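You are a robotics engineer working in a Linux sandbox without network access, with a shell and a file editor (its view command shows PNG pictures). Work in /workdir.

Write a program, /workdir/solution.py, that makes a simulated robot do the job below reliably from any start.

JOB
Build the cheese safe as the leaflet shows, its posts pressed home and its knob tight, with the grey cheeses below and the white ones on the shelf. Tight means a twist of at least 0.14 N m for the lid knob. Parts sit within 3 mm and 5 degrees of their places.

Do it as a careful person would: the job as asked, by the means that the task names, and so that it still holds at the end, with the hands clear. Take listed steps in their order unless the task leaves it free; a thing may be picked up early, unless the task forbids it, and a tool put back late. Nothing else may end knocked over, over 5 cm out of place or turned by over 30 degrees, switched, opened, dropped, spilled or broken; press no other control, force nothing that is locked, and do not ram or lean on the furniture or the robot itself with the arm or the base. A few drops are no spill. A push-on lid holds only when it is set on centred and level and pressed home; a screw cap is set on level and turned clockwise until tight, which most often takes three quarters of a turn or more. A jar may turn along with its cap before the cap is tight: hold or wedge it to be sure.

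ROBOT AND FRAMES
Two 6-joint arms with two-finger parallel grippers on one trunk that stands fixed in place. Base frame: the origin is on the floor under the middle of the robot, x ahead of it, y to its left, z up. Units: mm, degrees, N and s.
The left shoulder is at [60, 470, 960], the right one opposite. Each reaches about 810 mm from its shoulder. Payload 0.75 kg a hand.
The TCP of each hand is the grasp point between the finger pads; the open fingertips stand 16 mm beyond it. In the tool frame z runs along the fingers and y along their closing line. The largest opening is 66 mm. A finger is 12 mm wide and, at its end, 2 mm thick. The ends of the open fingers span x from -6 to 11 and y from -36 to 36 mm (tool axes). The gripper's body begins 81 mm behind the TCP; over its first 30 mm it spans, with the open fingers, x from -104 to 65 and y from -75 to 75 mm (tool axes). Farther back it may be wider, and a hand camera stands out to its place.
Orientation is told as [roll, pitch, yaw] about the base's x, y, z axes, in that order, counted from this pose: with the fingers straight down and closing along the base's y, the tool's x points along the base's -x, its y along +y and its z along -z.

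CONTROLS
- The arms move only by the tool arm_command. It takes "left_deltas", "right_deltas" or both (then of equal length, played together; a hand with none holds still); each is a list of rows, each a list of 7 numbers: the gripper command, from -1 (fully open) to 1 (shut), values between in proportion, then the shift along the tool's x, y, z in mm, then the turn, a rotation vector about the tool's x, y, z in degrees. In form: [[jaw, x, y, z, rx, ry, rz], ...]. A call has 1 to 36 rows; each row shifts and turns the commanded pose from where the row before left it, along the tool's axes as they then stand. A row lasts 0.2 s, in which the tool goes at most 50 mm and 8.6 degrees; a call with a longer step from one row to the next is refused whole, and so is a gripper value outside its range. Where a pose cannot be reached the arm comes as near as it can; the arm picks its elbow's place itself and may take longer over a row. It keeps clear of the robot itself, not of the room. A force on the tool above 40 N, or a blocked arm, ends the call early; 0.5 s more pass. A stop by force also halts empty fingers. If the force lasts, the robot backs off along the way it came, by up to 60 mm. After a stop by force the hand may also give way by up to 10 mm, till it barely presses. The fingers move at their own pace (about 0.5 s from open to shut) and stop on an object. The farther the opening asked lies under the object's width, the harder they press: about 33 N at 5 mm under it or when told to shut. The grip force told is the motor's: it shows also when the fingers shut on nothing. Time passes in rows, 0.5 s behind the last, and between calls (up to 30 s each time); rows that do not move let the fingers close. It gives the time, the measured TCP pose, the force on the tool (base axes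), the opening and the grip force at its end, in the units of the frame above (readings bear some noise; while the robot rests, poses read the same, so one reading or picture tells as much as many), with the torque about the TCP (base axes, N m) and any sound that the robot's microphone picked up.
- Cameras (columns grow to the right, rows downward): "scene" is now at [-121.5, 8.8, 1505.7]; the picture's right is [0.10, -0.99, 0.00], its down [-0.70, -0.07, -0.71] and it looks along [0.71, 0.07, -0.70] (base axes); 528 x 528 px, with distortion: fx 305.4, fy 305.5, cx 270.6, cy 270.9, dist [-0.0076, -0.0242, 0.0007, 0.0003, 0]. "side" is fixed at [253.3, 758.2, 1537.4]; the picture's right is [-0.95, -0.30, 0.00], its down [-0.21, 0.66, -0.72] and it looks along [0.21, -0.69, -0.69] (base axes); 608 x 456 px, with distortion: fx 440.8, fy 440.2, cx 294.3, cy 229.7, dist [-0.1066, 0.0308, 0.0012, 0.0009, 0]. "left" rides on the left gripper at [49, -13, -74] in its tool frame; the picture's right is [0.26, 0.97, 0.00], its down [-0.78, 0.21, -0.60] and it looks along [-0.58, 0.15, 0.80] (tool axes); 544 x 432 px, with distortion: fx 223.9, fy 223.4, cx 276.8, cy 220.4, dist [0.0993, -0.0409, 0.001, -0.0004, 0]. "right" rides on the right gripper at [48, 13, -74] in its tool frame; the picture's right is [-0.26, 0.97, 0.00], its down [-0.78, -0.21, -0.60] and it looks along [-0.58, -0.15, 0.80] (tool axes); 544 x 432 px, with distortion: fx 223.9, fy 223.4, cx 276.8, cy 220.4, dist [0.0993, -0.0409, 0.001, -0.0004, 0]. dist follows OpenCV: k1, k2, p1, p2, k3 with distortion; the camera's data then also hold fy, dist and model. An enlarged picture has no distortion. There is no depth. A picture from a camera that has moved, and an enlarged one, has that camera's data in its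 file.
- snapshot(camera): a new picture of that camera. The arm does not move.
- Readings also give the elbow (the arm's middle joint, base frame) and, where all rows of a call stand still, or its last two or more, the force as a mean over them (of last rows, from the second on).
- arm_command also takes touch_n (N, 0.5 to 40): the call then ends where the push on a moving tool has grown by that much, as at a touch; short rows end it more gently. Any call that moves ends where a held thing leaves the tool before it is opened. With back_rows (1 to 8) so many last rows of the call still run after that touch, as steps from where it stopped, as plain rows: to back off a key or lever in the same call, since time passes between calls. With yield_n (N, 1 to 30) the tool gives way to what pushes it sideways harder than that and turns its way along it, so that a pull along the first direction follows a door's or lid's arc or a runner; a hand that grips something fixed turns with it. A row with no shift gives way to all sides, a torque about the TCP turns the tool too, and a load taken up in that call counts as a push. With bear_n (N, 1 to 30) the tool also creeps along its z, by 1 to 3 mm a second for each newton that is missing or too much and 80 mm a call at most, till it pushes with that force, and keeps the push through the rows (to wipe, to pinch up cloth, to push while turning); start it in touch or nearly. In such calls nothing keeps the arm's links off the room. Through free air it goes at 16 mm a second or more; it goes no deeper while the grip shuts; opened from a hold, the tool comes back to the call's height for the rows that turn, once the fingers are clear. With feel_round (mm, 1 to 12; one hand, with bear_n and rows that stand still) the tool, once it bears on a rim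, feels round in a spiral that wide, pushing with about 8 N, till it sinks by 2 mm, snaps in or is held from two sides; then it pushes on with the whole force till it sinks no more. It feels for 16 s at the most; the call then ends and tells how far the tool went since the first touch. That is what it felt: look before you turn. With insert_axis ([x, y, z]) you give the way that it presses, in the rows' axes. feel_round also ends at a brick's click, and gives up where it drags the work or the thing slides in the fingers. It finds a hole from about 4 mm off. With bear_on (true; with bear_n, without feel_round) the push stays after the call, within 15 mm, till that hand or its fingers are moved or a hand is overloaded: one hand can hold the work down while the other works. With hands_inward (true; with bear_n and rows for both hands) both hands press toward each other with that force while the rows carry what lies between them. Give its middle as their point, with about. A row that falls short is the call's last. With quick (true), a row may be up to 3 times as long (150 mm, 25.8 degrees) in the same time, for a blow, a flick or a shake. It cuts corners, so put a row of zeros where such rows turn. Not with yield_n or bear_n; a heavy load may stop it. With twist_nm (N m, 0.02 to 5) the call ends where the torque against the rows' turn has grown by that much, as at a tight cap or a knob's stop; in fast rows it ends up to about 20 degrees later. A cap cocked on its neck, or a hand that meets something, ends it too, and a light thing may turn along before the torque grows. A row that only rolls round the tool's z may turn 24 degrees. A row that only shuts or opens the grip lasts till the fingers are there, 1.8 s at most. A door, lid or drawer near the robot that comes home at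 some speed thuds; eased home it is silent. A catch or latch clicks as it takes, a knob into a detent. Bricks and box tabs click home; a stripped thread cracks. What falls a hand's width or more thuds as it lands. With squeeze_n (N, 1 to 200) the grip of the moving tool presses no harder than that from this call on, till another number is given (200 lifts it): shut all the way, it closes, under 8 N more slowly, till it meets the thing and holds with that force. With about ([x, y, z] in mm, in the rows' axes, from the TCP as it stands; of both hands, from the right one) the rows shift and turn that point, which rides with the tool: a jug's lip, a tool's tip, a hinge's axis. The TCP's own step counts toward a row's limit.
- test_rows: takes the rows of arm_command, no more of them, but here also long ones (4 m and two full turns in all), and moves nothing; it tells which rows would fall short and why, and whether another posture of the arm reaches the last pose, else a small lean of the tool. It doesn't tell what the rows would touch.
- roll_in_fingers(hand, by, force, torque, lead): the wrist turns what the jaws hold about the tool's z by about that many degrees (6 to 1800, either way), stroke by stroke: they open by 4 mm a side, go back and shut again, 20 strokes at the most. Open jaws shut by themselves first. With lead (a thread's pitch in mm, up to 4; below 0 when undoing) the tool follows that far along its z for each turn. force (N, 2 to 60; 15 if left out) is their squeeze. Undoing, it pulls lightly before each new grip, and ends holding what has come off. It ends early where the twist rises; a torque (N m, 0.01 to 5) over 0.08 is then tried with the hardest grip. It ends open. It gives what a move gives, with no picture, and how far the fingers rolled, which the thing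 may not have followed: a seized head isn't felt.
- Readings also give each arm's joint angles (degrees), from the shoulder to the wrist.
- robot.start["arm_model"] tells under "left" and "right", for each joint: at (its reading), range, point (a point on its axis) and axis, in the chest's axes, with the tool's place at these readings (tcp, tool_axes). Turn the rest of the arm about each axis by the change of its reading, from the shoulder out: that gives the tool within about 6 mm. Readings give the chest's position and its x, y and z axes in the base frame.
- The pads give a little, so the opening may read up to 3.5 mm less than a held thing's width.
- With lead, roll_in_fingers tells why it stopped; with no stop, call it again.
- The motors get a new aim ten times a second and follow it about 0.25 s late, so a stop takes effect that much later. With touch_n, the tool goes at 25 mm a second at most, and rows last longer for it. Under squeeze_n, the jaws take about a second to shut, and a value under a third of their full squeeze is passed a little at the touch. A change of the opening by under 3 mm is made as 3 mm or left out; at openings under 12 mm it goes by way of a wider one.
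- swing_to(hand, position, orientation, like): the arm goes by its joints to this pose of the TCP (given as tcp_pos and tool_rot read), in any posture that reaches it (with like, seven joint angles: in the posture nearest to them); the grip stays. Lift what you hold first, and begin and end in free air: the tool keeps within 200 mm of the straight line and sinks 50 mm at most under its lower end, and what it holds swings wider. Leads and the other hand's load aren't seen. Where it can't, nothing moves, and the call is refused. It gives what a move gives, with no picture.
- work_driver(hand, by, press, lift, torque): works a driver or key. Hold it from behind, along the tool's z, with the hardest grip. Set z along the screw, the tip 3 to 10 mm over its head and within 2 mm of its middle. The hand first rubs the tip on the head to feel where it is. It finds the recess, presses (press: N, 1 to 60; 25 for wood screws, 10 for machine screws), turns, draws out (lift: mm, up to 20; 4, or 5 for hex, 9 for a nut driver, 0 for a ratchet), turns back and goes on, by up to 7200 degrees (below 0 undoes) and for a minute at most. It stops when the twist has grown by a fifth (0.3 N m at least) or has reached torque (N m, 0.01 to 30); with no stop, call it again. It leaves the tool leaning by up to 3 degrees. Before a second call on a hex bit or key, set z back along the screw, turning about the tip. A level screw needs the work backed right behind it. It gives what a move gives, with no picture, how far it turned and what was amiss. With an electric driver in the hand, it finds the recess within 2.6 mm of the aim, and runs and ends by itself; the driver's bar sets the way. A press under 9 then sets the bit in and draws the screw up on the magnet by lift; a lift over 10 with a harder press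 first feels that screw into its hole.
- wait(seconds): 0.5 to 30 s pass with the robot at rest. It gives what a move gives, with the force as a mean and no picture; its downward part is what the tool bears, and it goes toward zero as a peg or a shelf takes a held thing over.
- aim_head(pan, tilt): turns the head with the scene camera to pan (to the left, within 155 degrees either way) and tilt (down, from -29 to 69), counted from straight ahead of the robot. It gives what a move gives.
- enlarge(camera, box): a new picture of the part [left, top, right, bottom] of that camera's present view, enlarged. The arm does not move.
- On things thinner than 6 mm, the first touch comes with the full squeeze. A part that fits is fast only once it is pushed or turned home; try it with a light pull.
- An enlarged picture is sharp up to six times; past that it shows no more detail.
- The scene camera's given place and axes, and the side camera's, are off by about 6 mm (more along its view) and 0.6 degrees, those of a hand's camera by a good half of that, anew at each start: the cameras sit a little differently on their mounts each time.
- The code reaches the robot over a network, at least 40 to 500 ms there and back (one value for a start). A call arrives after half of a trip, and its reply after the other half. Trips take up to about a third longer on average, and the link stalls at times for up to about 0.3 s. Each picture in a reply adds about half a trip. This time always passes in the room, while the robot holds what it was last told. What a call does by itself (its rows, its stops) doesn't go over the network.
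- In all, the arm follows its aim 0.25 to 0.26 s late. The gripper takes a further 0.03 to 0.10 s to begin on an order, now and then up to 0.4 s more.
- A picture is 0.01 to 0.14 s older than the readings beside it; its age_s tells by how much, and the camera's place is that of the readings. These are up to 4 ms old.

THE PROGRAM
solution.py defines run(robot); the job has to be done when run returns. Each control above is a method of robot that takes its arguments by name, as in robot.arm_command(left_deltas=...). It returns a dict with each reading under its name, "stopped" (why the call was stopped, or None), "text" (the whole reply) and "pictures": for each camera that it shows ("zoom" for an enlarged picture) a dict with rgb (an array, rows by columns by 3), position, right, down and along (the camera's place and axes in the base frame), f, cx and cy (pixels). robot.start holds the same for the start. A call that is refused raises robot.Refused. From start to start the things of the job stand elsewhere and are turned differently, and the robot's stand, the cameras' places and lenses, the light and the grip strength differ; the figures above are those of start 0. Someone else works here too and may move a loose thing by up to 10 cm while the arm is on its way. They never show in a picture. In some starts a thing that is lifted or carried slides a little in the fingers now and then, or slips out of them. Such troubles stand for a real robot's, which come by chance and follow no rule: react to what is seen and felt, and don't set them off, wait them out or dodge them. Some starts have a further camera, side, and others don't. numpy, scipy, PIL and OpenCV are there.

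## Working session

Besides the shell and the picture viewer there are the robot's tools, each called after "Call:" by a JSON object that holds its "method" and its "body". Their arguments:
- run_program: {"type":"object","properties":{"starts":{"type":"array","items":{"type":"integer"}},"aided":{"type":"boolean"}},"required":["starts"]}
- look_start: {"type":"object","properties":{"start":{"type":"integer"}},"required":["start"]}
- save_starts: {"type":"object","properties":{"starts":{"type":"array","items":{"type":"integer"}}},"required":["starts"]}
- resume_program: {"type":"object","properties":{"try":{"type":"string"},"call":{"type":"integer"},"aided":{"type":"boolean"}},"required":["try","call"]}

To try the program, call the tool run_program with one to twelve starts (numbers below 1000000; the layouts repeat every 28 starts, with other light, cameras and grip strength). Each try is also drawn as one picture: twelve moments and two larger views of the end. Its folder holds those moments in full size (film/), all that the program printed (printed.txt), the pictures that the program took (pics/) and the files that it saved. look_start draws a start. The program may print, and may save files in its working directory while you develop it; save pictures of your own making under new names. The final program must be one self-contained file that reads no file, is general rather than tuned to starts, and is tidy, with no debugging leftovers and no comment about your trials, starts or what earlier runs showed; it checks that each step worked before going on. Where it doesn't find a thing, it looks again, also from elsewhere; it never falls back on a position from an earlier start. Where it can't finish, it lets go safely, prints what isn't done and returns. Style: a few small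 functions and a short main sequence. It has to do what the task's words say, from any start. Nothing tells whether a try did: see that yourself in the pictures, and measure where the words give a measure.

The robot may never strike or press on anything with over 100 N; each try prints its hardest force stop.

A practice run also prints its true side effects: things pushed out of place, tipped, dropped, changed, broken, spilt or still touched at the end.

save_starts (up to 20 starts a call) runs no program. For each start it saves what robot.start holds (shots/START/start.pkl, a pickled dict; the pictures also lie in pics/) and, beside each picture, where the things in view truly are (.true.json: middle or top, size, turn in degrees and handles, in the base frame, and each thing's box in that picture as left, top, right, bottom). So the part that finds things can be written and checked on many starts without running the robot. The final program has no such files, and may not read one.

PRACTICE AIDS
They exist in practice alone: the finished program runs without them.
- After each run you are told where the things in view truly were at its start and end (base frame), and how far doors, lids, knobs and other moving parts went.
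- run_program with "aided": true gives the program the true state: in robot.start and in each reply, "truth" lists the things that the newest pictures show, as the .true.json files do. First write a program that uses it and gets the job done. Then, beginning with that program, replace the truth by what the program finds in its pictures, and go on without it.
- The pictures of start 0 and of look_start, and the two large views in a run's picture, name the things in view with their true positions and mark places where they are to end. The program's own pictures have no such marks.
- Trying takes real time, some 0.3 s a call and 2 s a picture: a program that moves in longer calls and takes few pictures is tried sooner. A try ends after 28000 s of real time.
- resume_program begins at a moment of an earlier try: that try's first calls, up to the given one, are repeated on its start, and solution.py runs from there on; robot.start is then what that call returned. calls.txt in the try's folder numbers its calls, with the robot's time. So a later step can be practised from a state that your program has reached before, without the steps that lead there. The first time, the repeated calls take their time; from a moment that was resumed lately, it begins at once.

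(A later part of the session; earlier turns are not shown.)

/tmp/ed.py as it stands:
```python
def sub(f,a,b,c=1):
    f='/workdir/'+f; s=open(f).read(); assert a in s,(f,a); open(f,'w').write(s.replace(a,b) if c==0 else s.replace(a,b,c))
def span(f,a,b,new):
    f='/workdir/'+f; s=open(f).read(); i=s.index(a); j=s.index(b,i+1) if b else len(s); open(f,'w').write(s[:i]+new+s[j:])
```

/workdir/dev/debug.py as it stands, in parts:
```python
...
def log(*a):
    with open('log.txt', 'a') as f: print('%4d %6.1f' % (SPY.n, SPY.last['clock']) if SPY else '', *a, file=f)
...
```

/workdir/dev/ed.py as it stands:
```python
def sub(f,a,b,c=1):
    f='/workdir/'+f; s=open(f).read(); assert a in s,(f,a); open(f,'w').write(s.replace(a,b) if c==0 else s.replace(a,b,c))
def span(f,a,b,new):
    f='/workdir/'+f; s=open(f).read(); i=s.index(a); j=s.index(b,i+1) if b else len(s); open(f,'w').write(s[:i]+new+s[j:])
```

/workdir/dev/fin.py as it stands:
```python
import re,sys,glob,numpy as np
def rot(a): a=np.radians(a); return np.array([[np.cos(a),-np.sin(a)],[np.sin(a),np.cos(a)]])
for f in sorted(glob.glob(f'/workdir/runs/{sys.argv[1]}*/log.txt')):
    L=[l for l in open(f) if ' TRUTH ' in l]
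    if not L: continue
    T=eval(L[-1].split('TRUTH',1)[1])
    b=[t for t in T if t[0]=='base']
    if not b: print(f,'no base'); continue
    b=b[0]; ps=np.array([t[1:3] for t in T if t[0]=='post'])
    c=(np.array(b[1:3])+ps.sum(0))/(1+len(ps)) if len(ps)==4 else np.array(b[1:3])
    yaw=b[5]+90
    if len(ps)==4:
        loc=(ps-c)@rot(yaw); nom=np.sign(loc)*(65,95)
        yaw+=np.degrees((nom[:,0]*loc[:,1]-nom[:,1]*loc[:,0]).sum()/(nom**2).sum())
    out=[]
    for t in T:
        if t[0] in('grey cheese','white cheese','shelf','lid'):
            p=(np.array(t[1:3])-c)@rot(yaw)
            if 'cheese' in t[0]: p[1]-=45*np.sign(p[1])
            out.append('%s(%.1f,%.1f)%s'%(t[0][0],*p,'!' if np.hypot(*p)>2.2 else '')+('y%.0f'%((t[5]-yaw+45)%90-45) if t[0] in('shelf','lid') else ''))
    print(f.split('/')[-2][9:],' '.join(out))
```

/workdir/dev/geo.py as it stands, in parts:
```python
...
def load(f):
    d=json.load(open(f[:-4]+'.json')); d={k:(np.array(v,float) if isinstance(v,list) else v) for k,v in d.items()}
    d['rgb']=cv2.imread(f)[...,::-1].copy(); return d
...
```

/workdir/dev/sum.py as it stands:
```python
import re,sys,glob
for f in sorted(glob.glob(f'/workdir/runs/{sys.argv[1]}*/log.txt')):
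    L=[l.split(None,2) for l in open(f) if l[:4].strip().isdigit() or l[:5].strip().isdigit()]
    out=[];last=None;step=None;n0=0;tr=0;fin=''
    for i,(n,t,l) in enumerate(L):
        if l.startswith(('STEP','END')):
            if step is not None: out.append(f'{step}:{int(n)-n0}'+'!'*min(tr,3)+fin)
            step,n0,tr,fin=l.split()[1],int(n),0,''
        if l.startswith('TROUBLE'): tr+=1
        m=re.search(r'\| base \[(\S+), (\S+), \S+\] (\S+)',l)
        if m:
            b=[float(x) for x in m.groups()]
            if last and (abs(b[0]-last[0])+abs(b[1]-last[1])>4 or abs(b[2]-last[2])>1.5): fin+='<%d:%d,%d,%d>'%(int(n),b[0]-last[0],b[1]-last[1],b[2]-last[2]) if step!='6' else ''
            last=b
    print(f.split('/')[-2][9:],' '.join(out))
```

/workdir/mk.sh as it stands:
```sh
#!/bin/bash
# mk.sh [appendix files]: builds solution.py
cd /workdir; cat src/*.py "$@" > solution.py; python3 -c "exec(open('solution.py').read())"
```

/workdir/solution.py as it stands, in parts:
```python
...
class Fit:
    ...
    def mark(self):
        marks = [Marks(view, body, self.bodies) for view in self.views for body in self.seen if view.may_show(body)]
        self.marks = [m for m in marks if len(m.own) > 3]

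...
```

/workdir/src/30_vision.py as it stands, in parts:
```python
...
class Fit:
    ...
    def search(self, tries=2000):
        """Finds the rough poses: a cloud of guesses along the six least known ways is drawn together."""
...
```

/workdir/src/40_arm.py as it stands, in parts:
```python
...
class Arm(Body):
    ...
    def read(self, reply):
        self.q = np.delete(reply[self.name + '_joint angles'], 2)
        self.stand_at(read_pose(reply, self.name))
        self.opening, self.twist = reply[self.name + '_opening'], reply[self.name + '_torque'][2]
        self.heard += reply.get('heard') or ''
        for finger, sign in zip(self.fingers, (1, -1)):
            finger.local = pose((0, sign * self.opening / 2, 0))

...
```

Call:
{"method": "run_program", "body": {"starts": [266,251,257,272], "aided": true}}

```text
start 266: the program ran to its end; ended at 2078 s after 1376 calls; force stops 0; side effects: none; picture: runs/039_start266/film.png
truly, at the start (base frame, mm): cheese safe base middle [560.0, 80.0, 805.0], turned -90.0 degrees; end panel middle [596.0, 300.0, 848.0], turned -90.0 degrees; long panel middle [665.0, 330.0, 848.0], turned -90.0 degrees; end panel middle [596.0, -140.0, 848.0], turned -90.0 degrees; long panel middle [665.0, -170.0, 848.0], turned -90.0 degrees; slatted shelf middle [475.0, 445.0, 805.0], turned 0.0 degrees; grey goat cheese middle [510.0, 250.0, 800.0], turned -90.0 degrees; grey goat cheese middle [382.0, 322.0, 800.0], turned 175.0 degrees; white goat cheese middle [381.0, 246.0, 800.0], turned -6.0 degrees; white goat cheese middle [466.0, 329.0, 800.0], turned 8.0 degrees; cheese safe lid middle [468.0, -215.0, 797.0], turned -90.0 degrees; corner post middle [405.0, 170.0, 857.0], turned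 180.0 degrees; corner post middle [405.0, 110.0, 857.0], turned 180.0 degrees; corner post middle [405.0, 50.0, 857.0], turned 180.0 degrees; corner post middle [405.0, -10.0, 857.0], turned 180.0 degrees; lid knob middle [595.0, -278.0, 802.0], turned -112.0 degrees
truly, at the end (base frame, mm): cheese safe base middle [520.0, 68.0, 805.0], turned -84.0 degrees; end panel middle [510.0, 158.0, 890.0], turned 7.0 degrees; long panel middle [585.0, 75.0, 890.0], turned -83.0 degrees; end panel middle [530.0, -22.0, 890.0], turned -174.0 degrees; long panel middle [456.0, 61.0, 890.0], turned -83.0 degrees; slatted shelf middle [520.0, 67.0, 915.0], turned 96.0 degrees; grey goat cheese middle [516.0, 112.0, 842.0], turned -94.0 degrees; grey goat cheese middle [525.0, 23.0, 842.0], turned -179.0 degrees; white goat cheese middle [516.0, 112.0, 915.0], turned 33.0 degrees; white goat cheese middle [525.0, 23.0, 915.0], turned 12.0 degrees; cheese safe lid middle [521.0, 67.0, 961.0], turned -85.0 degrees; corner post middle [574.0, 170.0, 883.0], turned -84.0 degrees; corner post middle [445.0, 155.0, 883.0], turned -174.0 degrees; corner post middle [466.0, -34.0, 883.0], turned -174.0 degrees; corner post middle [595.0, -19.0, 883.0], turned 96.0 degrees; lid knob middle [521.0, 67.0, 983.0], turned -126.0 degrees

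start 251: the program ran to its end; ended at 2019 s after 1206 calls; force stops 0; side effects: none; picture: runs/039_start251/film.png
truly, at the start (base frame, mm): cheese safe base middle [560.0, 30.0, 805.0], turned -90.0 degrees; end panel middle [596.0, 250.0, 848.0], turned -90.0 degrees; long panel middle [665.0, 280.0, 848.0], turned -90.0 degrees; end panel middle [596.0, -190.0, 848.0], turned -90.0 degrees; long panel middle [665.0, -220.0, 848.0], turned -90.0 degrees; slatted shelf middle [475.0, 395.0, 805.0], turned 0.0 degrees; grey goat cheese middle [548.0, 199.0, 800.0], turned -89.0 degrees; grey goat cheese middle [402.0, 281.0, 800.0], turned 46.0 degrees; white goat cheese middle [422.0, 200.0, 800.0], turned -90.0 degrees; white goat cheese middle [510.0, 285.0, 800.0], turned -90.0 degrees; cheese safe lid middle [468.0, -265.0, 797.0], turned -90.0 degrees; corner post middle [405.0, 120.0, 857.0], turned -180.0 degrees; corner post middle [405.0, 60.0, 857.0], turned -180.0 degrees; corner post middle [405.0, 0.0, 857.0], turned -180.0 degrees; corner post middle [405.0, -60.0, 857.0], turned -180.0 degrees; lid knob middle [613.0, -286.0, 802.0], turned -94.0 degrees
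truly, at the end (base frame, mm): cheese safe base middle [523.0, 25.0, 805.0], turned -75.0 degrees; end panel middle [499.0, 113.0, 890.0], turned 15.0 degrees; long panel middle [586.0, 42.0, 890.0], turned -75.0 degrees; end panel middle [547.0, -62.0, 890.0], turned -165.0 degrees; long panel middle [460.0, 9.0, 890.0], turned -75.0 degrees; slatted shelf middle [523.0, 26.0, 915.0], turned -75.0 degrees; grey goat cheese middle [511.0, 68.0, 842.0], turned -56.0 degrees; grey goat cheese middle [534.0, -18.0, 842.0], turned -49.0 degrees; white goat cheese middle [535.0, -17.0, 915.0], turned -166.0 degrees; white goat cheese middle [511.0, 69.0, 915.0], turned -123.0 degrees; cheese safe lid middle [521.0, 27.0, 961.0], turned -75.0 degrees; corner post middle [561.0, 134.0, 883.0], turned -75.0 degrees; corner post middle [435.0, 100.0, 883.0], turned -75.0 degrees; corner post middle [485.0, -83.0, 883.0], turned 105.0 degrees; corner post middle [610.0, -49.0, 883.0], turned 105.0 degrees; lid knob middle [521.0, 27.0, 983.0], turned -78.0 degrees

start 257: the program ran to its end; ended at 1926 s after 1266 calls; force stops 0; side effects: none; picture: runs/039_start257/film.png
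truly, at the start (base frame, mm): cheese safe base middle [560.0, 30.0, 805.0], turned -90.0 degrees; end panel middle [596.0, 250.0, 848.0], turned -90.0 degrees; long panel middle [665.0, 280.0, 848.0], turned -90.0 degrees; end panel middle [596.0, -190.0, 848.0], turned -90.0 degrees; long panel middle [665.0, -220.0, 848.0], turned -90.0 degrees; slatted shelf middle [475.0, 395.0, 805.0], turned 0.0 degrees; grey goat cheese middle [472.0, 206.0, 800.0], turned 69.0 degrees; grey goat cheese middle [422.0, 285.0, 800.0], turned -90.0 degrees; white goat cheese middle [349.0, 258.0, 794.0], turned -11.0 degrees; white goat cheese middle [539.0, 291.0, 800.0], turned -170.0 degrees; cheese safe lid middle [468.0, -265.0, 797.0], turned -90.0 degrees; corner post middle [405.0, 120.0, 857.0], turned 180.0 degrees; corner post middle [405.0, 60.0, 857.0], turned 180.0 degrees; corner post middle [405.0, 0.0, 857.0], turned 180.0 degrees; corner post middle [405.0, -60.0, 857.0], turned 180.0 degrees; lid knob middle [615.0, -319.0, 802.0], turned 61.0 degrees
truly, at the end (base frame, mm): cheese safe base middle [520.0, 37.0, 805.0], turned -76.0 degrees; end panel middle [498.0, 125.0, 890.0], turned 14.0 degrees; long panel middle [584.0, 52.0, 890.0], turned -76.0 degrees; end panel middle [542.0, -51.0, 890.0], turned -166.0 degrees; long panel middle [457.0, 22.0, 890.0], turned -76.0 degrees; slatted shelf middle [520.0, 36.0, 915.0], turned -76.0 degrees; grey goat cheese middle [510.0, 81.0, 842.0], turned 152.0 degrees; grey goat cheese middle [531.0, -7.0, 842.0], turned 173.0 degrees; white goat cheese middle [510.0, 80.0, 915.0], turned 72.0 degrees; white goat cheese middle [532.0, -8.0, 915.0], turned 92.0 degrees; cheese safe lid middle [521.0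, 37.0, 961.0], turned -76.0 degrees; corner post middle [561.0, 145.0, 883.0], turned -76.0 degrees; corner post middle [435.0, 114.0, 883.0], turned -76.0 degrees; corner post middle [480.0, -70.0, 883.0], turned 104.0 degrees; corner post middle [606.0, -40.0, 883.0], turned 104.0 degrees; lid knob middle [521.0, 37.0, 983.0], turned 153.0 degrees

start 272: the program ran to its end; ended at 2093 s after 1411 calls; force stops 0; side effects: none; picture: runs/039_start272/film.png
truly, at the start (base frame, mm): cheese safe base middle [560.0, 30.0, 805.0], turned -90.0 degrees; end panel middle [596.0, 250.0, 848.0], turned -90.0 degrees; long panel middle [665.0, 280.0, 848.0], turned -90.0 degrees; end panel middle [596.0, -190.0, 848.0], turned -90.0 degrees; long panel middle [665.0, -220.0, 848.0], turned -90.0 degrees; slatted shelf middle [475.0, 395.0, 805.0], turned 0.0 degrees; grey goat cheese middle [510.0, 200.0, 800.0], turned -90.0 degrees; grey goat cheese middle [352.0, 299.0, 794.0], turned 97.0 degrees; white goat cheese middle [438.0, 199.0, 800.0], turned -105.0 degrees; white goat cheese middle [502.0, 272.0, 800.0], turned 12.0 degrees; cheese safe lid middle [445.0, -359.0, 797.0], turned -97.0 degrees; corner post middle [405.0, 120.0, 857.0], turned 180.0 degrees; corner post middle [405.0, 60.0, 857.0], turned 180.0 degrees; corner post middle [405.0, 0.0, 857.0], turned 180.0 degrees; corner post middle [405.0, -60.0, 857.0], turned 180.0 degrees; lid knob middle [593.0, -318.0, 802.0], turned -114.0 degrees
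truly, at the end (base frame, mm): cheese safe base middle [526.0, 32.0, 805.0], turned -76.0 degrees; end panel middle [504.0, 120.0, 890.0], turned 14.0 degrees; long panel middle [589.0, 47.0, 890.0], turned -76.0 degrees; end panel middle [548.0, -56.0, 890.0], turned -166.0 degrees; long panel middle [463.0, 16.0, 890.0], turned -76.0 degrees; slatted shelf middle [526.0, 31.0, 915.0], turned -76.0 degrees; grey goat cheese middle [515.0, 76.0, 842.0], turned -87.0 degrees; grey goat cheese middle [536.0, -13.0, 842.0], turned -33.0 degrees; white goat cheese middle [536.0, -13.0, 915.0], turned 178.0 degrees; white goat cheese middle [515.0, 74.0, 915.0], turned -66.0 degrees; cheese safe lid middle [524.0, 32.0, 961.0], turned -77.0 degrees; corner post middle [566.0, 139.0, 883.0], turned -76.0 degrees; corner post middle [440.0, 108.0, 883.0], turned -167.0 degrees; corner post middle [485.0, -76.0, 883.0], turned 104.0 degrees; corner post middle [612.0, -45.0, 883.0], turned 104.0 degrees; lid knob middle [524.0, 32.0, 983.0], turned -12.0 degrees
```

```bash
cd /workdir; python3 dev/sum.py 039 2>&1 | cut -c1-260; python3 dev/fin.py 039 | cut -c1-260; for s in 266 251 257 272; do echo == $s; grep -m1 STATE runs/039_start$s/log.txt | grep -o "shift.*"; grep -E "TROUBLE|STEP" runs/039_start$s/log.txt | grep -B1 TROUBLE | grep -v '^--' | cut -c1-170; awk '/STEP 18/,0' runs/039_start$s/log.txt | grep -E "LID|centre_lid" | tail -7 | cut -c1-200; done
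cat > /tmp/t.py <<'E'
import pickle,numpy as np,os,re,glob
np.set_printoptions(precision=2,suppress=True,linewidth=200)
for run in sorted(glob.glob('runs/039_start*')):
    L=open(run+'/log.txt').read().split('\n'); res={}
    for i,l in enumerate(L):
        if 'settled' in l and 'inch' in L[i-1] and 'fit' in L[i+1]:
            n=int(l.split()[0]); side=L[i-1].split('inch')[1].split()[0]
            at=np.array([float(x) for x in re.search(r'at \[(.*?)\]',L[i-1])[1].split()])
            f=f'{run}/views/{n+1:04d}.pkl'
            if os.path.exists(f):
                d=pickle.load(open(f,'rb')); h=[T for nm,T,p in d['bodies'] if nm=='hand'][side=='r']
                res.setdefault(side,[]).append(h[:3,3]-at)
    for s,v in res.items(): print(run[-3:],s,len(v),'mean',np.mean(v,0),'rms',np.sqrt((np.array(v)**2).mean(0)))
E
python3 /tmp/t.py
```

```text
251 0:34 1:56 2:55 3:54 4:54 5:32 6:41 7:92 8:71 9:82 10:55 11:61 12:47 13:0 14:83 15:69 16:49 17:44 18:227
257 0:33 1:50 2:52 3:52 4:55 5:38 6:43 7:44 8:66 9:70 10:64 11:77! 12:123!! 13:0 14:74 15:74 16:60 17:58 18:233
266 0:33 1:53 2:69 3:55 4:47 5:39 6:61 7:105 8:80 9:68 10:76 11:48 12:81 13:0 14:97! 15:86 16:59 17:78! 18:241
272 0:34 1:52 2:62 3:52 4:59 5:35 6:161 7:45 8:73 9:72 10:79 11:63 12:54 13:0 14:95 15:130 16:64 17:51 18:230
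251 s(0.3,0.5)y-0 g(-0.3,-0.8) g(-0.5,0.2) w(0.7,0.9) w(-0.0,0.2) l(-1.3,2.0)!y-0
257 s(-0.7,-1.1)y0 g(0.3,0.0) g(-0.2,-0.5) w(0.0,-1.0) w(0.6,-1.7) l(0.5,-0.3)y0
266 s(-0.1,-1.0)y-0 g(1.0,-0.8) g(-0.1,-0.3) w(1.0,-0.8) w(-0.1,-0.3) l(0.9,-1.1)y-1
272 s(0.1,-0.6)y0 g(0.1,0.7) g(-0.8,-0.7) w(-0.8,-0.7) w(-0.3,-1.2) l(-1.7,0.8)y-1
== 266
shift [-0.67  0.75 -0.1 ] [ 0.86 -0.9   0.09]
 815 1276.6 STEP 14 long panel
 838 1324.3 TROUBLE stopped in row 4 (left hand): the held thing left the tool; the commanded pose is now the measured one @ heed<drive<glide<hoist<take
1057 1614.6 STEP 17 knob
1077 1651.2 TROUBLE stopped in row 1 (right hand): the held thing left the tool; the commanded pose is now the measured one @ heed<drive<glide<hoist<withdraw
1258 1926.9 LID [ -0.05  -0.19 121.94   0.13   0.03  -0.34] [([520.0, 68.0, 805.0], -83.0), ([519.0, 68.0, 961.0], -84.0)]
1279 1953.5 LID [ -0.05  -0.72 121.84   0.07   0.08  -0.47] [([520.0, 68.0, 805.0], -83.0), ([519.0, 67.0, 961.0], -84.0)]
1302 1982.1 LID [ -0.23  -0.2  121.98   0.06   0.03  -0.09] [([520.0, 68.0, 805.0], -83.0), ([519.0, 67.0, 961.0], -84.0)]
1322 2008.5 LID [ -0.39  -0.43 121.95   0.08   0.06  -0.35] [([520.0, 68.0, 805.0], -83.0), ([519.0, 67.0, 961.0], -84.0)]
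1342 2035.2 LID [  0.83  -0.95 121.84   0.08   0.06  -0.65] [([520.0, 68.0, 805.0], -83.0), ([520.0, 67.0, 961.0], -84.0)]
1366 2062.1 > centre_lid
1368 2062.1 LID [  0.83  -1.07 121.67   0.07   0.11  -0.72] [([520.0, 68.0, 805.0], -84.0), ([521.0, 67.0, 961.0], -85.0)]
== 251
shift [-0.98  0.21 -0.13] [ 1.5  -0.29  0.19]
1117 1885.8 LID [  1.84   2.44 122.38   0.01  -0.02  -0.13] [([524.0, 25.0, 805.0], -75.0), ([522.0, 26.0, 961.0], -75.0)]
1134 1911.8 LID [  2.12   1.96 122.3    0.02  -0.04  -0.28] [([524.0, 25.0, 805.0], -75.0), ([522.0, 26.0, 961.0], -75.0)]
1151 1937.8 LID [  2.02   2.42 122.24   0.    -0.01  -0.29] [([523.0, 25.0, 805.0], -75.0), ([521.0, 26.0, 961.0], -75.0)]
1168 1963.6 LID [  2.21   1.92 122.26  -0.01  -0.    -0.28] [([523.0, 25.0, 805.0], -75.0), ([522.0, 26.0, 961.0], -75.0)]
1185 1989.3 LID [  1.92   2.08 122.23  -0.05  -0.    -0.05] [([523.0, 25.0, 805.0], -75.0), ([521.0, 26.0, 961.0], -75.0)]
1196 2004.2 > centre_lid
1198 2004.2 LID [ -2.27   3.15 121.35  -0.04   0.17   0.09] [([523.0, 25.0, 805.0], -75.0), ([521.0, 27.0, 961.0], -75.0)]
== 257
shift [-0.5   0.9  -0.08] [ 0.77 -1.33  0.07]
 567  919.7 STEP 11 white cheese
 576  949.8 TROUBLE the white cheese lies otherwise than it seemed @ check_stance<look<grasp<take<mount
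 644 1043.1 STEP 12 white cheese
 644 1043.1 TROUBLE the white cheese is out of reach @ miss<choose<mount
 704 1158.5 TROUBLE stopped (left hand): the held thing left the tool; the commanded pose is now the measured one @ heed<inch<settle<settle<centre
1177 1810.0 LID [  3.53   1.99 122.37   0.03   0.01  -0.3 ] [([521.0, 37.0, 805.0], -76.0), ([519.0, 38.0, 961.0], -76.0)]
1195 1833.8 LID [  3.88   1.92 122.34  -0.     0.03  -0.32] [([521.0, 37.0, 805.0], -76.0), ([519.0, 38.0, 961.0], -77.0)]
1214 1858.2 LID [  3.58   2.08 122.27   0.     0.03  -0.38] [([520.0, 37.0, 805.0], -76.0), ([519.0, 39.0, 961.0], -76.0)]
1231 1881.3 LID [  3.45   2.17 122.23  -0.01   0.03  -0.36] [([520.0, 37.0, 805.0], -76.0), ([519.0, 39.0, 961.0], -76.0)]
1248 1900.9 > centre_lid
1250 1900.9 LID [ -0.52   1.63 121.6   -0.     0.07  -0.7 ] [([520.0, 37.0, 805.0], -76.0), ([519.0, 39.0, 961.0], -77.0)]
1258 1908.3 LID [  0.57  -0.5  121.68  -0.04   0.06  -0.27] [([520.0, 37.0, 805.0], -76.0), ([521.0, 37.0, 961.0], -76.0)]
== 272
shift [ 0.83 -0.12  0.11] [-1.31  0.1  -0.16]
1309 1953.7 LID [  0.9    4.02 121.75   0.02   0.05  -0.03] [([527.0, 30.0, 805.0], -76.0), ([524.0, 32.0, 961.0], -76.0)]
1326 1977.6 LID [  1.25   3.17 121.73   0.02  -0.02  -0.1 ] [([527.0, 30.0, 805.0], -76.0), ([525.0, 31.0, 961.0], -76.0)]
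1346 2004.2 LID [  1.05   3.63 121.75   0.01   0.05  -0.17] [([526.0, 31.0, 805.0], -76.0), ([525.0, 32.0, 961.0], -76.0)]
1363 2028.0 LID [  1.01   4.08 121.81   0.08   0.03   0.06] [([526.0, 32.0, 805.0], -76.0), ([524.0, 33.0, 961.0], -76.0)]
1386 2056.6 LID [  1.1    3.08 121.75   0.05   0.01  -0.06] [([526.0, 31.0, 805.0], -76.0), ([524.0, 32.0, 961.0], -76.0)]
1401 2074.1 > centre_lid
1403 2074.1 LID [ -3.93   2.12 120.19   0.05   0.48  -0.85] [([526.0, 32.0, 805.0], -76.0), ([524.0, 32.0, 961.0], -77.0)]
251 l 21 mean [ 0.27 -0.09  0.15] rms [0.49 0.43 0.31]
251 r 17 mean [0.22 0.04 0.09] rms [0.31 0.27 0.33]
257 l 26 mean [ 0.11 -0.11  0.03] rms [0.29 0.31 0.35]
257 r 13 mean [-0.19 -0.17  0.1 ] rms [0.41 0.33 0.33]
266 l 30 mean [ 0.09 -0.16  0.3 ] rms [0.27 0.29 0.46]
266 r 16 mean [0.22 0.24 0.02] rms [0.63 0.7  0.53]
272 l 34 mean [ 0.37 -0.45 -0.01] rms [0.5  0.6  0.31]
272 r 15 mean [-0.07 -0.26 -0.25] rms [0.42 0.41 0.39]
```

```bash
cd /workdir; awk '/STEP 6/,/STEP 7/' runs/039_start272/log.txt | grep -E "PLAN|LEFT|REL|TRUE" | cut -c1-190; echo; awk '/STEP 12/,/STEP 13/' runs/039_start257/log.txt | grep -E "PLAN|LEFT|TROUBLE|FOUND|REL" | cut -c1-190; echo;  awk '/STEP 15/,/STEP 16/' runs/039_start272/log.txt | grep -E "PLAN|LEFT|REL" | cut -c1-190
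cat > /tmp/t.py <<'E'
import re,glob,numpy as np
P=[]
for f in glob.glob('runs/03*/log.txt'):
    for l in open(f):
        if ' LID ' in l:
            m=re.findall(r'\(\[(.*?)\], (-?[\d.]+)\)',l)
            if len(m)==2:
                b,c=[np.array(eval(x[0])) for x in m]; 
                if b[2]>c[2]: b,c=c,b; m=m[::-1]
                a=np.radians(float(m[0][1])+90); d=(c-b)[:2]
                if c[2]==961: P.append([d[0]*np.cos(a)+d[1]*np.sin(a),-d[0]*np.sin(a)+d[1]*np.cos(a)])
P=np.array(P); print(len(P)); print(np.percentile(P,[1,5,15,50,85,95,99],axis=0).round(1).T); print(np.percentile(np.linalg.norm(P,axis=1),[50,75,90,97,100]))
E
python3 /tmp/t.py
```

```text
 294  506.2 PLAN grey cheese left final cost 1.8 grip [-2.12 -3.67 19.07] tilt 44 roll 180 head 60 -76 spare 241 46 slide 0
 350  595.1 REL None () [ 0.74  0.87  6.42  0.06 -0.05  0.12]
 350  595.1    TRUE in base [  0.  -45.4  23. ] tilt 25 yaw 39.0 | believed [ -0.2 -46.1  22.4] | base [527.0, 29.0, 805.0] -76.0 [523.2  28.3 826. ]
 355  598.7 REL True (1.5,) [ 2.25  0.76  5.7   0.23 -0.19 -0.13]
 355  598.7    TRUE in base [ -1.2 -46.1  22. ] tilt 22 yaw 39.0 | believed [ -1.6 -46.7  21.7] | base [527.0, 29.0, 805.0] -76.0 [523.3  28.4 826. ]
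 393  628.1 REL True () [ 0.45 -0.14  1.1  -0.34  0.3  -0.22]
 393  628.1    TRUE in base [ -0.7 -44.1  18. ] tilt 6 yaw 41.0 | believed [ -0.5 -45.2  17.1] | base [527.0, 29.0, 805.0] -76.0 [523.1  28.2 826. ]
 398  633.1 LEFT grey cheese [ 1.98 -0.88 -0.09  0.   -0.    0.22] sits False
 398  633.1    TRUE in base [ -1.9 -44.9  16. ] tilt 0 yaw 42.0 | believed [ -2.2 -45.2  15.9] | base [527.0, 29.0, 805.0] -76.0 [523.   28.2 826.1]
 398  633.1 PLAN grey cheese left final cost 2.7 grip [-0.26 -0.45 23.21] tilt 52 roll 0 head -75 -76 spare 60 59 slide 0
 429  686.7 REL None () [ 0.77  0.47  3.59 -0.21 -0.07  0.18]
 429  686.7    TRUE in base [  0.  -45.4  20. ] tilt 1 yaw 43.0 | believed [ -0.4 -45.8  19.6] | base [527.0, 29.0, 805.0] -76.0 [523.   28.3 826.1]
 434  689.9 REL True (1.5,) [ 0.01  1.03  1.54 -0.06 -0.11  0.33]
 434  689.9    TRUE in base [  1.  -45.6  18. ] tilt 1 yaw 43.0 | believed [  0.5 -45.9  17.5] | base [527.0, 29.0, 805.0] -76.0 [523.2  28.4 826.1]
 450  701.4 REL True () [ 0.66  0.78  2.64  0.   -0.43  0.39]
 450  701.4    TRUE in base [  0.  -45.4  19. ] tilt 1 yaw 43.0 | believed [ -0.1 -45.9  18.6] | base [527.0, 29.0, 805.0] -76.0 [523.2  29.1 826.1]
 455  705.8 LEFT grey cheese [ 0.68  0.47 -0.14 -0.    0.    0.1 ] sits True
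 455  705.8    TRUE in base [  0.  -45.4  16. ] tilt 0 yaw 43.0 | believed [ -0.4 -45.8  15.9] | base [527.0, 29.0, 805.0] -76.0 [523.1  29.1 826. ]

 644 1043.1 TROUBLE the white cheese is out of reach @ miss<choose<mount
 654 1080.2 FOUND white cheese (array([346., 253., 783.]), 0, 0) [[349.0, 258.0, 793.0], [533.0, -9.0, 915.0]]
 654 1080.2 PLAN white cheese left final cost 4.6 grip [-2.   -1.16 22.56] tilt 12 roll 0 head -151 -75 spare 227 16 slide 0
 693 1146.8 REL None () [-0.6  -0.12  8.45  0.2   0.09  0.01]
 698 1150.8 REL True (1.5,) [-0.91 -0.85  6.85 -0.63  0.52  0.08]
 704 1158.5 TROUBLE stopped (left hand): the held thing left the tool; the commanded pose is now the measured one @ heed<inch<settle<settle<centre
 737 1201.7 REL None () [ 0.05 -0.18  8.28  0.09  0.09  0.11]
 742 1205.9 REL True (1.5,) [-0.75 -0.7   4.44 -0.28  0.19 -0.2 ]
 762 1221.4 REL True () [ 0.22 -0.08  0.94  0.07  0.05 -0.03]
 767 1226.4 LEFT white cheese [ 0.48 -0.31 -0.02  0.    0.    0.27] sits True

 936 1414.0 PLAN long panel right final cost 7.3 grip [ -0.    -7.45 120.56] tilt 55 roll 180 head 81 104 spare 19 52 slide 0
 974 1479.7 REL None () [  0.39  -1.06 142.03  -0.3    0.24   0.12]
 979 1484.7 REL True (np.int64(121),) [  0.51  -0.51 121.27   0.05   0.06   0.09]
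 984 1489.0 REL True (np.int64(108),) [  0.34  -0.21 108.7   -0.04   0.08   0.2 ]
 991 1496.0 REL True (np.int64(80),) [ 0.63  0.35 82.56  0.16 -0.19 -0.01]
 998 1503.6 REL True (np.int64(40),) [ 0.84 -0.69 43.14 -0.07 -0.11 -0.07]
1009 1516.9 REL False (np.float64(-1.0),) [ 6.99 -0.73 -0.17 -0.02 -3.23  0.18]
1030 1552.0 REL None () [  0.85  -0.3  139.79   0.11  -0.19  -0.06]
1035 1556.4 REL True (np.int64(121),) [  0.89  -0.22 121.61  -0.02  -0.25  -0.02]
1041 1561.6 REL True (np.int64(108),) [  1.02  -0.68 108.55  -0.11  -0.29  -0.07]
1048 1568.5 REL True (np.int64(80),) [ 1.01 -0.4  80.13  0.09 -0.12 -0.1 ]
1055 1575.7 REL True (np.int64(40),) [ 1.2  -0.44 42.04  0.11 -0.26  0.08]
1061 1582.4 REL True (np.float64(-1.0),) [ 1.11  0.97  0.83  0.22 -0.41  0.58]
1066 1587.9 LEFT long panel [ 0.47  0.69 -0.45  0.09  0.03  0.15] sits True
307
[[-2.6 -2.  -1.7 -0.8  1.   1.9  2.2]
 [-2.1 -1.5 -1.   1.   1.9  2.4  2.7]]
[2.         2.23606798 2.82842712 3.13306768 3.60555128]
```

```bash
cd /workdir; ./mk.sh; wc -l solution.py; awk 'length>125' solution.py | cut -c1-140; grep -n -i -E "log\(|pickle|open\(|truth|trial|debug" solution.py; python3 -m pyflakes solution.py 2>/dev/null; head -20 solution.py; cp solution.py old/solution_040.py; cat dev/fin4.py | head -20
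```

```text
1972 solution.py
    """The readings are noisy and hold some 0.05 N m of the joints' friction, so the last ones must lie well over the mark."""
"""Builds the cheese safe: posts, grey cheeses, end panels, shelf, white cheeses, long panels, lid, knob.

Every part is a known shape. The shapes are fitted to the edges in the cameras' pictures, which gives the
parts' poses and the hands' true poses. Grips and ways are chosen by reach and clearance, and the joints'
sag and friction are learnt as the arms move. Units: mm, degrees, N.
"""
from contextlib import suppress
from itertools import product

import cv2
import numpy as np
from scipy.spatial import ConvexHull
from scipy.spatial.transform import Rotation


class Trouble(Exception):
    """A step did not work."""

# ---------------------------------------------------------------- geometry

exec(open('/workdir/dev/fin2.py').read().split("if __name__")[0])
show(226,-78,[(529,51),(510,140),(593,65),(549,-37),(465,38),(573,158),(446,131),(485,-55),(613,-28)],(528,50),[(520,96),(538,7)],[(517,94),(537,5)],(528,53))
show(229,-77,[(519,37),(499,125),(582,51),(540,-52),(456,22),(561,144),(434,114),(477,-71),(604,-41)],(518,36),[(510,81),(530,-7)],[(508,80),(528,-8)],(517,37))
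show(232,-76,[(524,25),(503,113),(587,40),(544,-64),(460,9),(564,132),(438,102),(483,-83),(609,-52)],(525,23),[(513,68),(535,-20)],[(514,67),(536,-20)],(522,24))
show(235,-81,[(515,44),(501,134),(580,54),(529,-46),(451,34),(564,148),(435,127),(466,-60),(594,-39)],(516,44),[(508,88),(522,0)],[(524,0),(509,89)],(513,45))
show(238,-82,[(520,67),(508,156),(585,76),(533,-23),(456,57),(571,170),(442,151),(470,-37),(598,-18)],(521,65),[(514,112),(527,21)],[(528,21),(514,110)],(521,67))
show(241,-81,[(519,30),(505,120),(583,41),(533,-59),(455,20),(568,134),(440,114),(470,-74),(598,-53)],(519,30),[(512,74),(528,-15)],[(512,75),(526,-14)],(518,31))
show(244,-77,[(526,35),(507,123),(590,48),(547,-54),(463,20),(569,142),(442,113),(484,-72),(611,-44)],(526,34),[(517,79),(536,-10)],[(516,79),(535,-10)],(526,33))
show(247,-75,[(524,33),(501,121),(587,50),(548,-54),(462,16),(563,142),(437,109),(485,-75),(611,-42)],(524,34),[(514,77),(536,-10)],[(534,-10),(513,79)],(526,33))
show(248,-74,[(522,24),(497,111),(585,43),(548,-63),(460,7),(558,133),(433,97),(486,-85),(611,-49)],(522,22),[(510,69),(536,-20)],[(511,65),(534,-21)],(523,24))
```

```bash
cd /workdir; python3 - <<'E'
import sys; sys.path.insert(0,'dev')
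from ed import *
sub('src/80_skills.py','"""The readings are noisy and hold some 0.05 N m of the joints\' friction, so the last ones must lie well over the mark."""','"""The readings are noisy and hold the joints\' friction, so the last ones must lie well over the mark."""')
E
./mk.sh; cp solution.py old/solution_040.py; cp -r src old/src_040; md5sum solution.py
```

```text
f096ff31f9221768baf588955f9a37ec  solution.py
```

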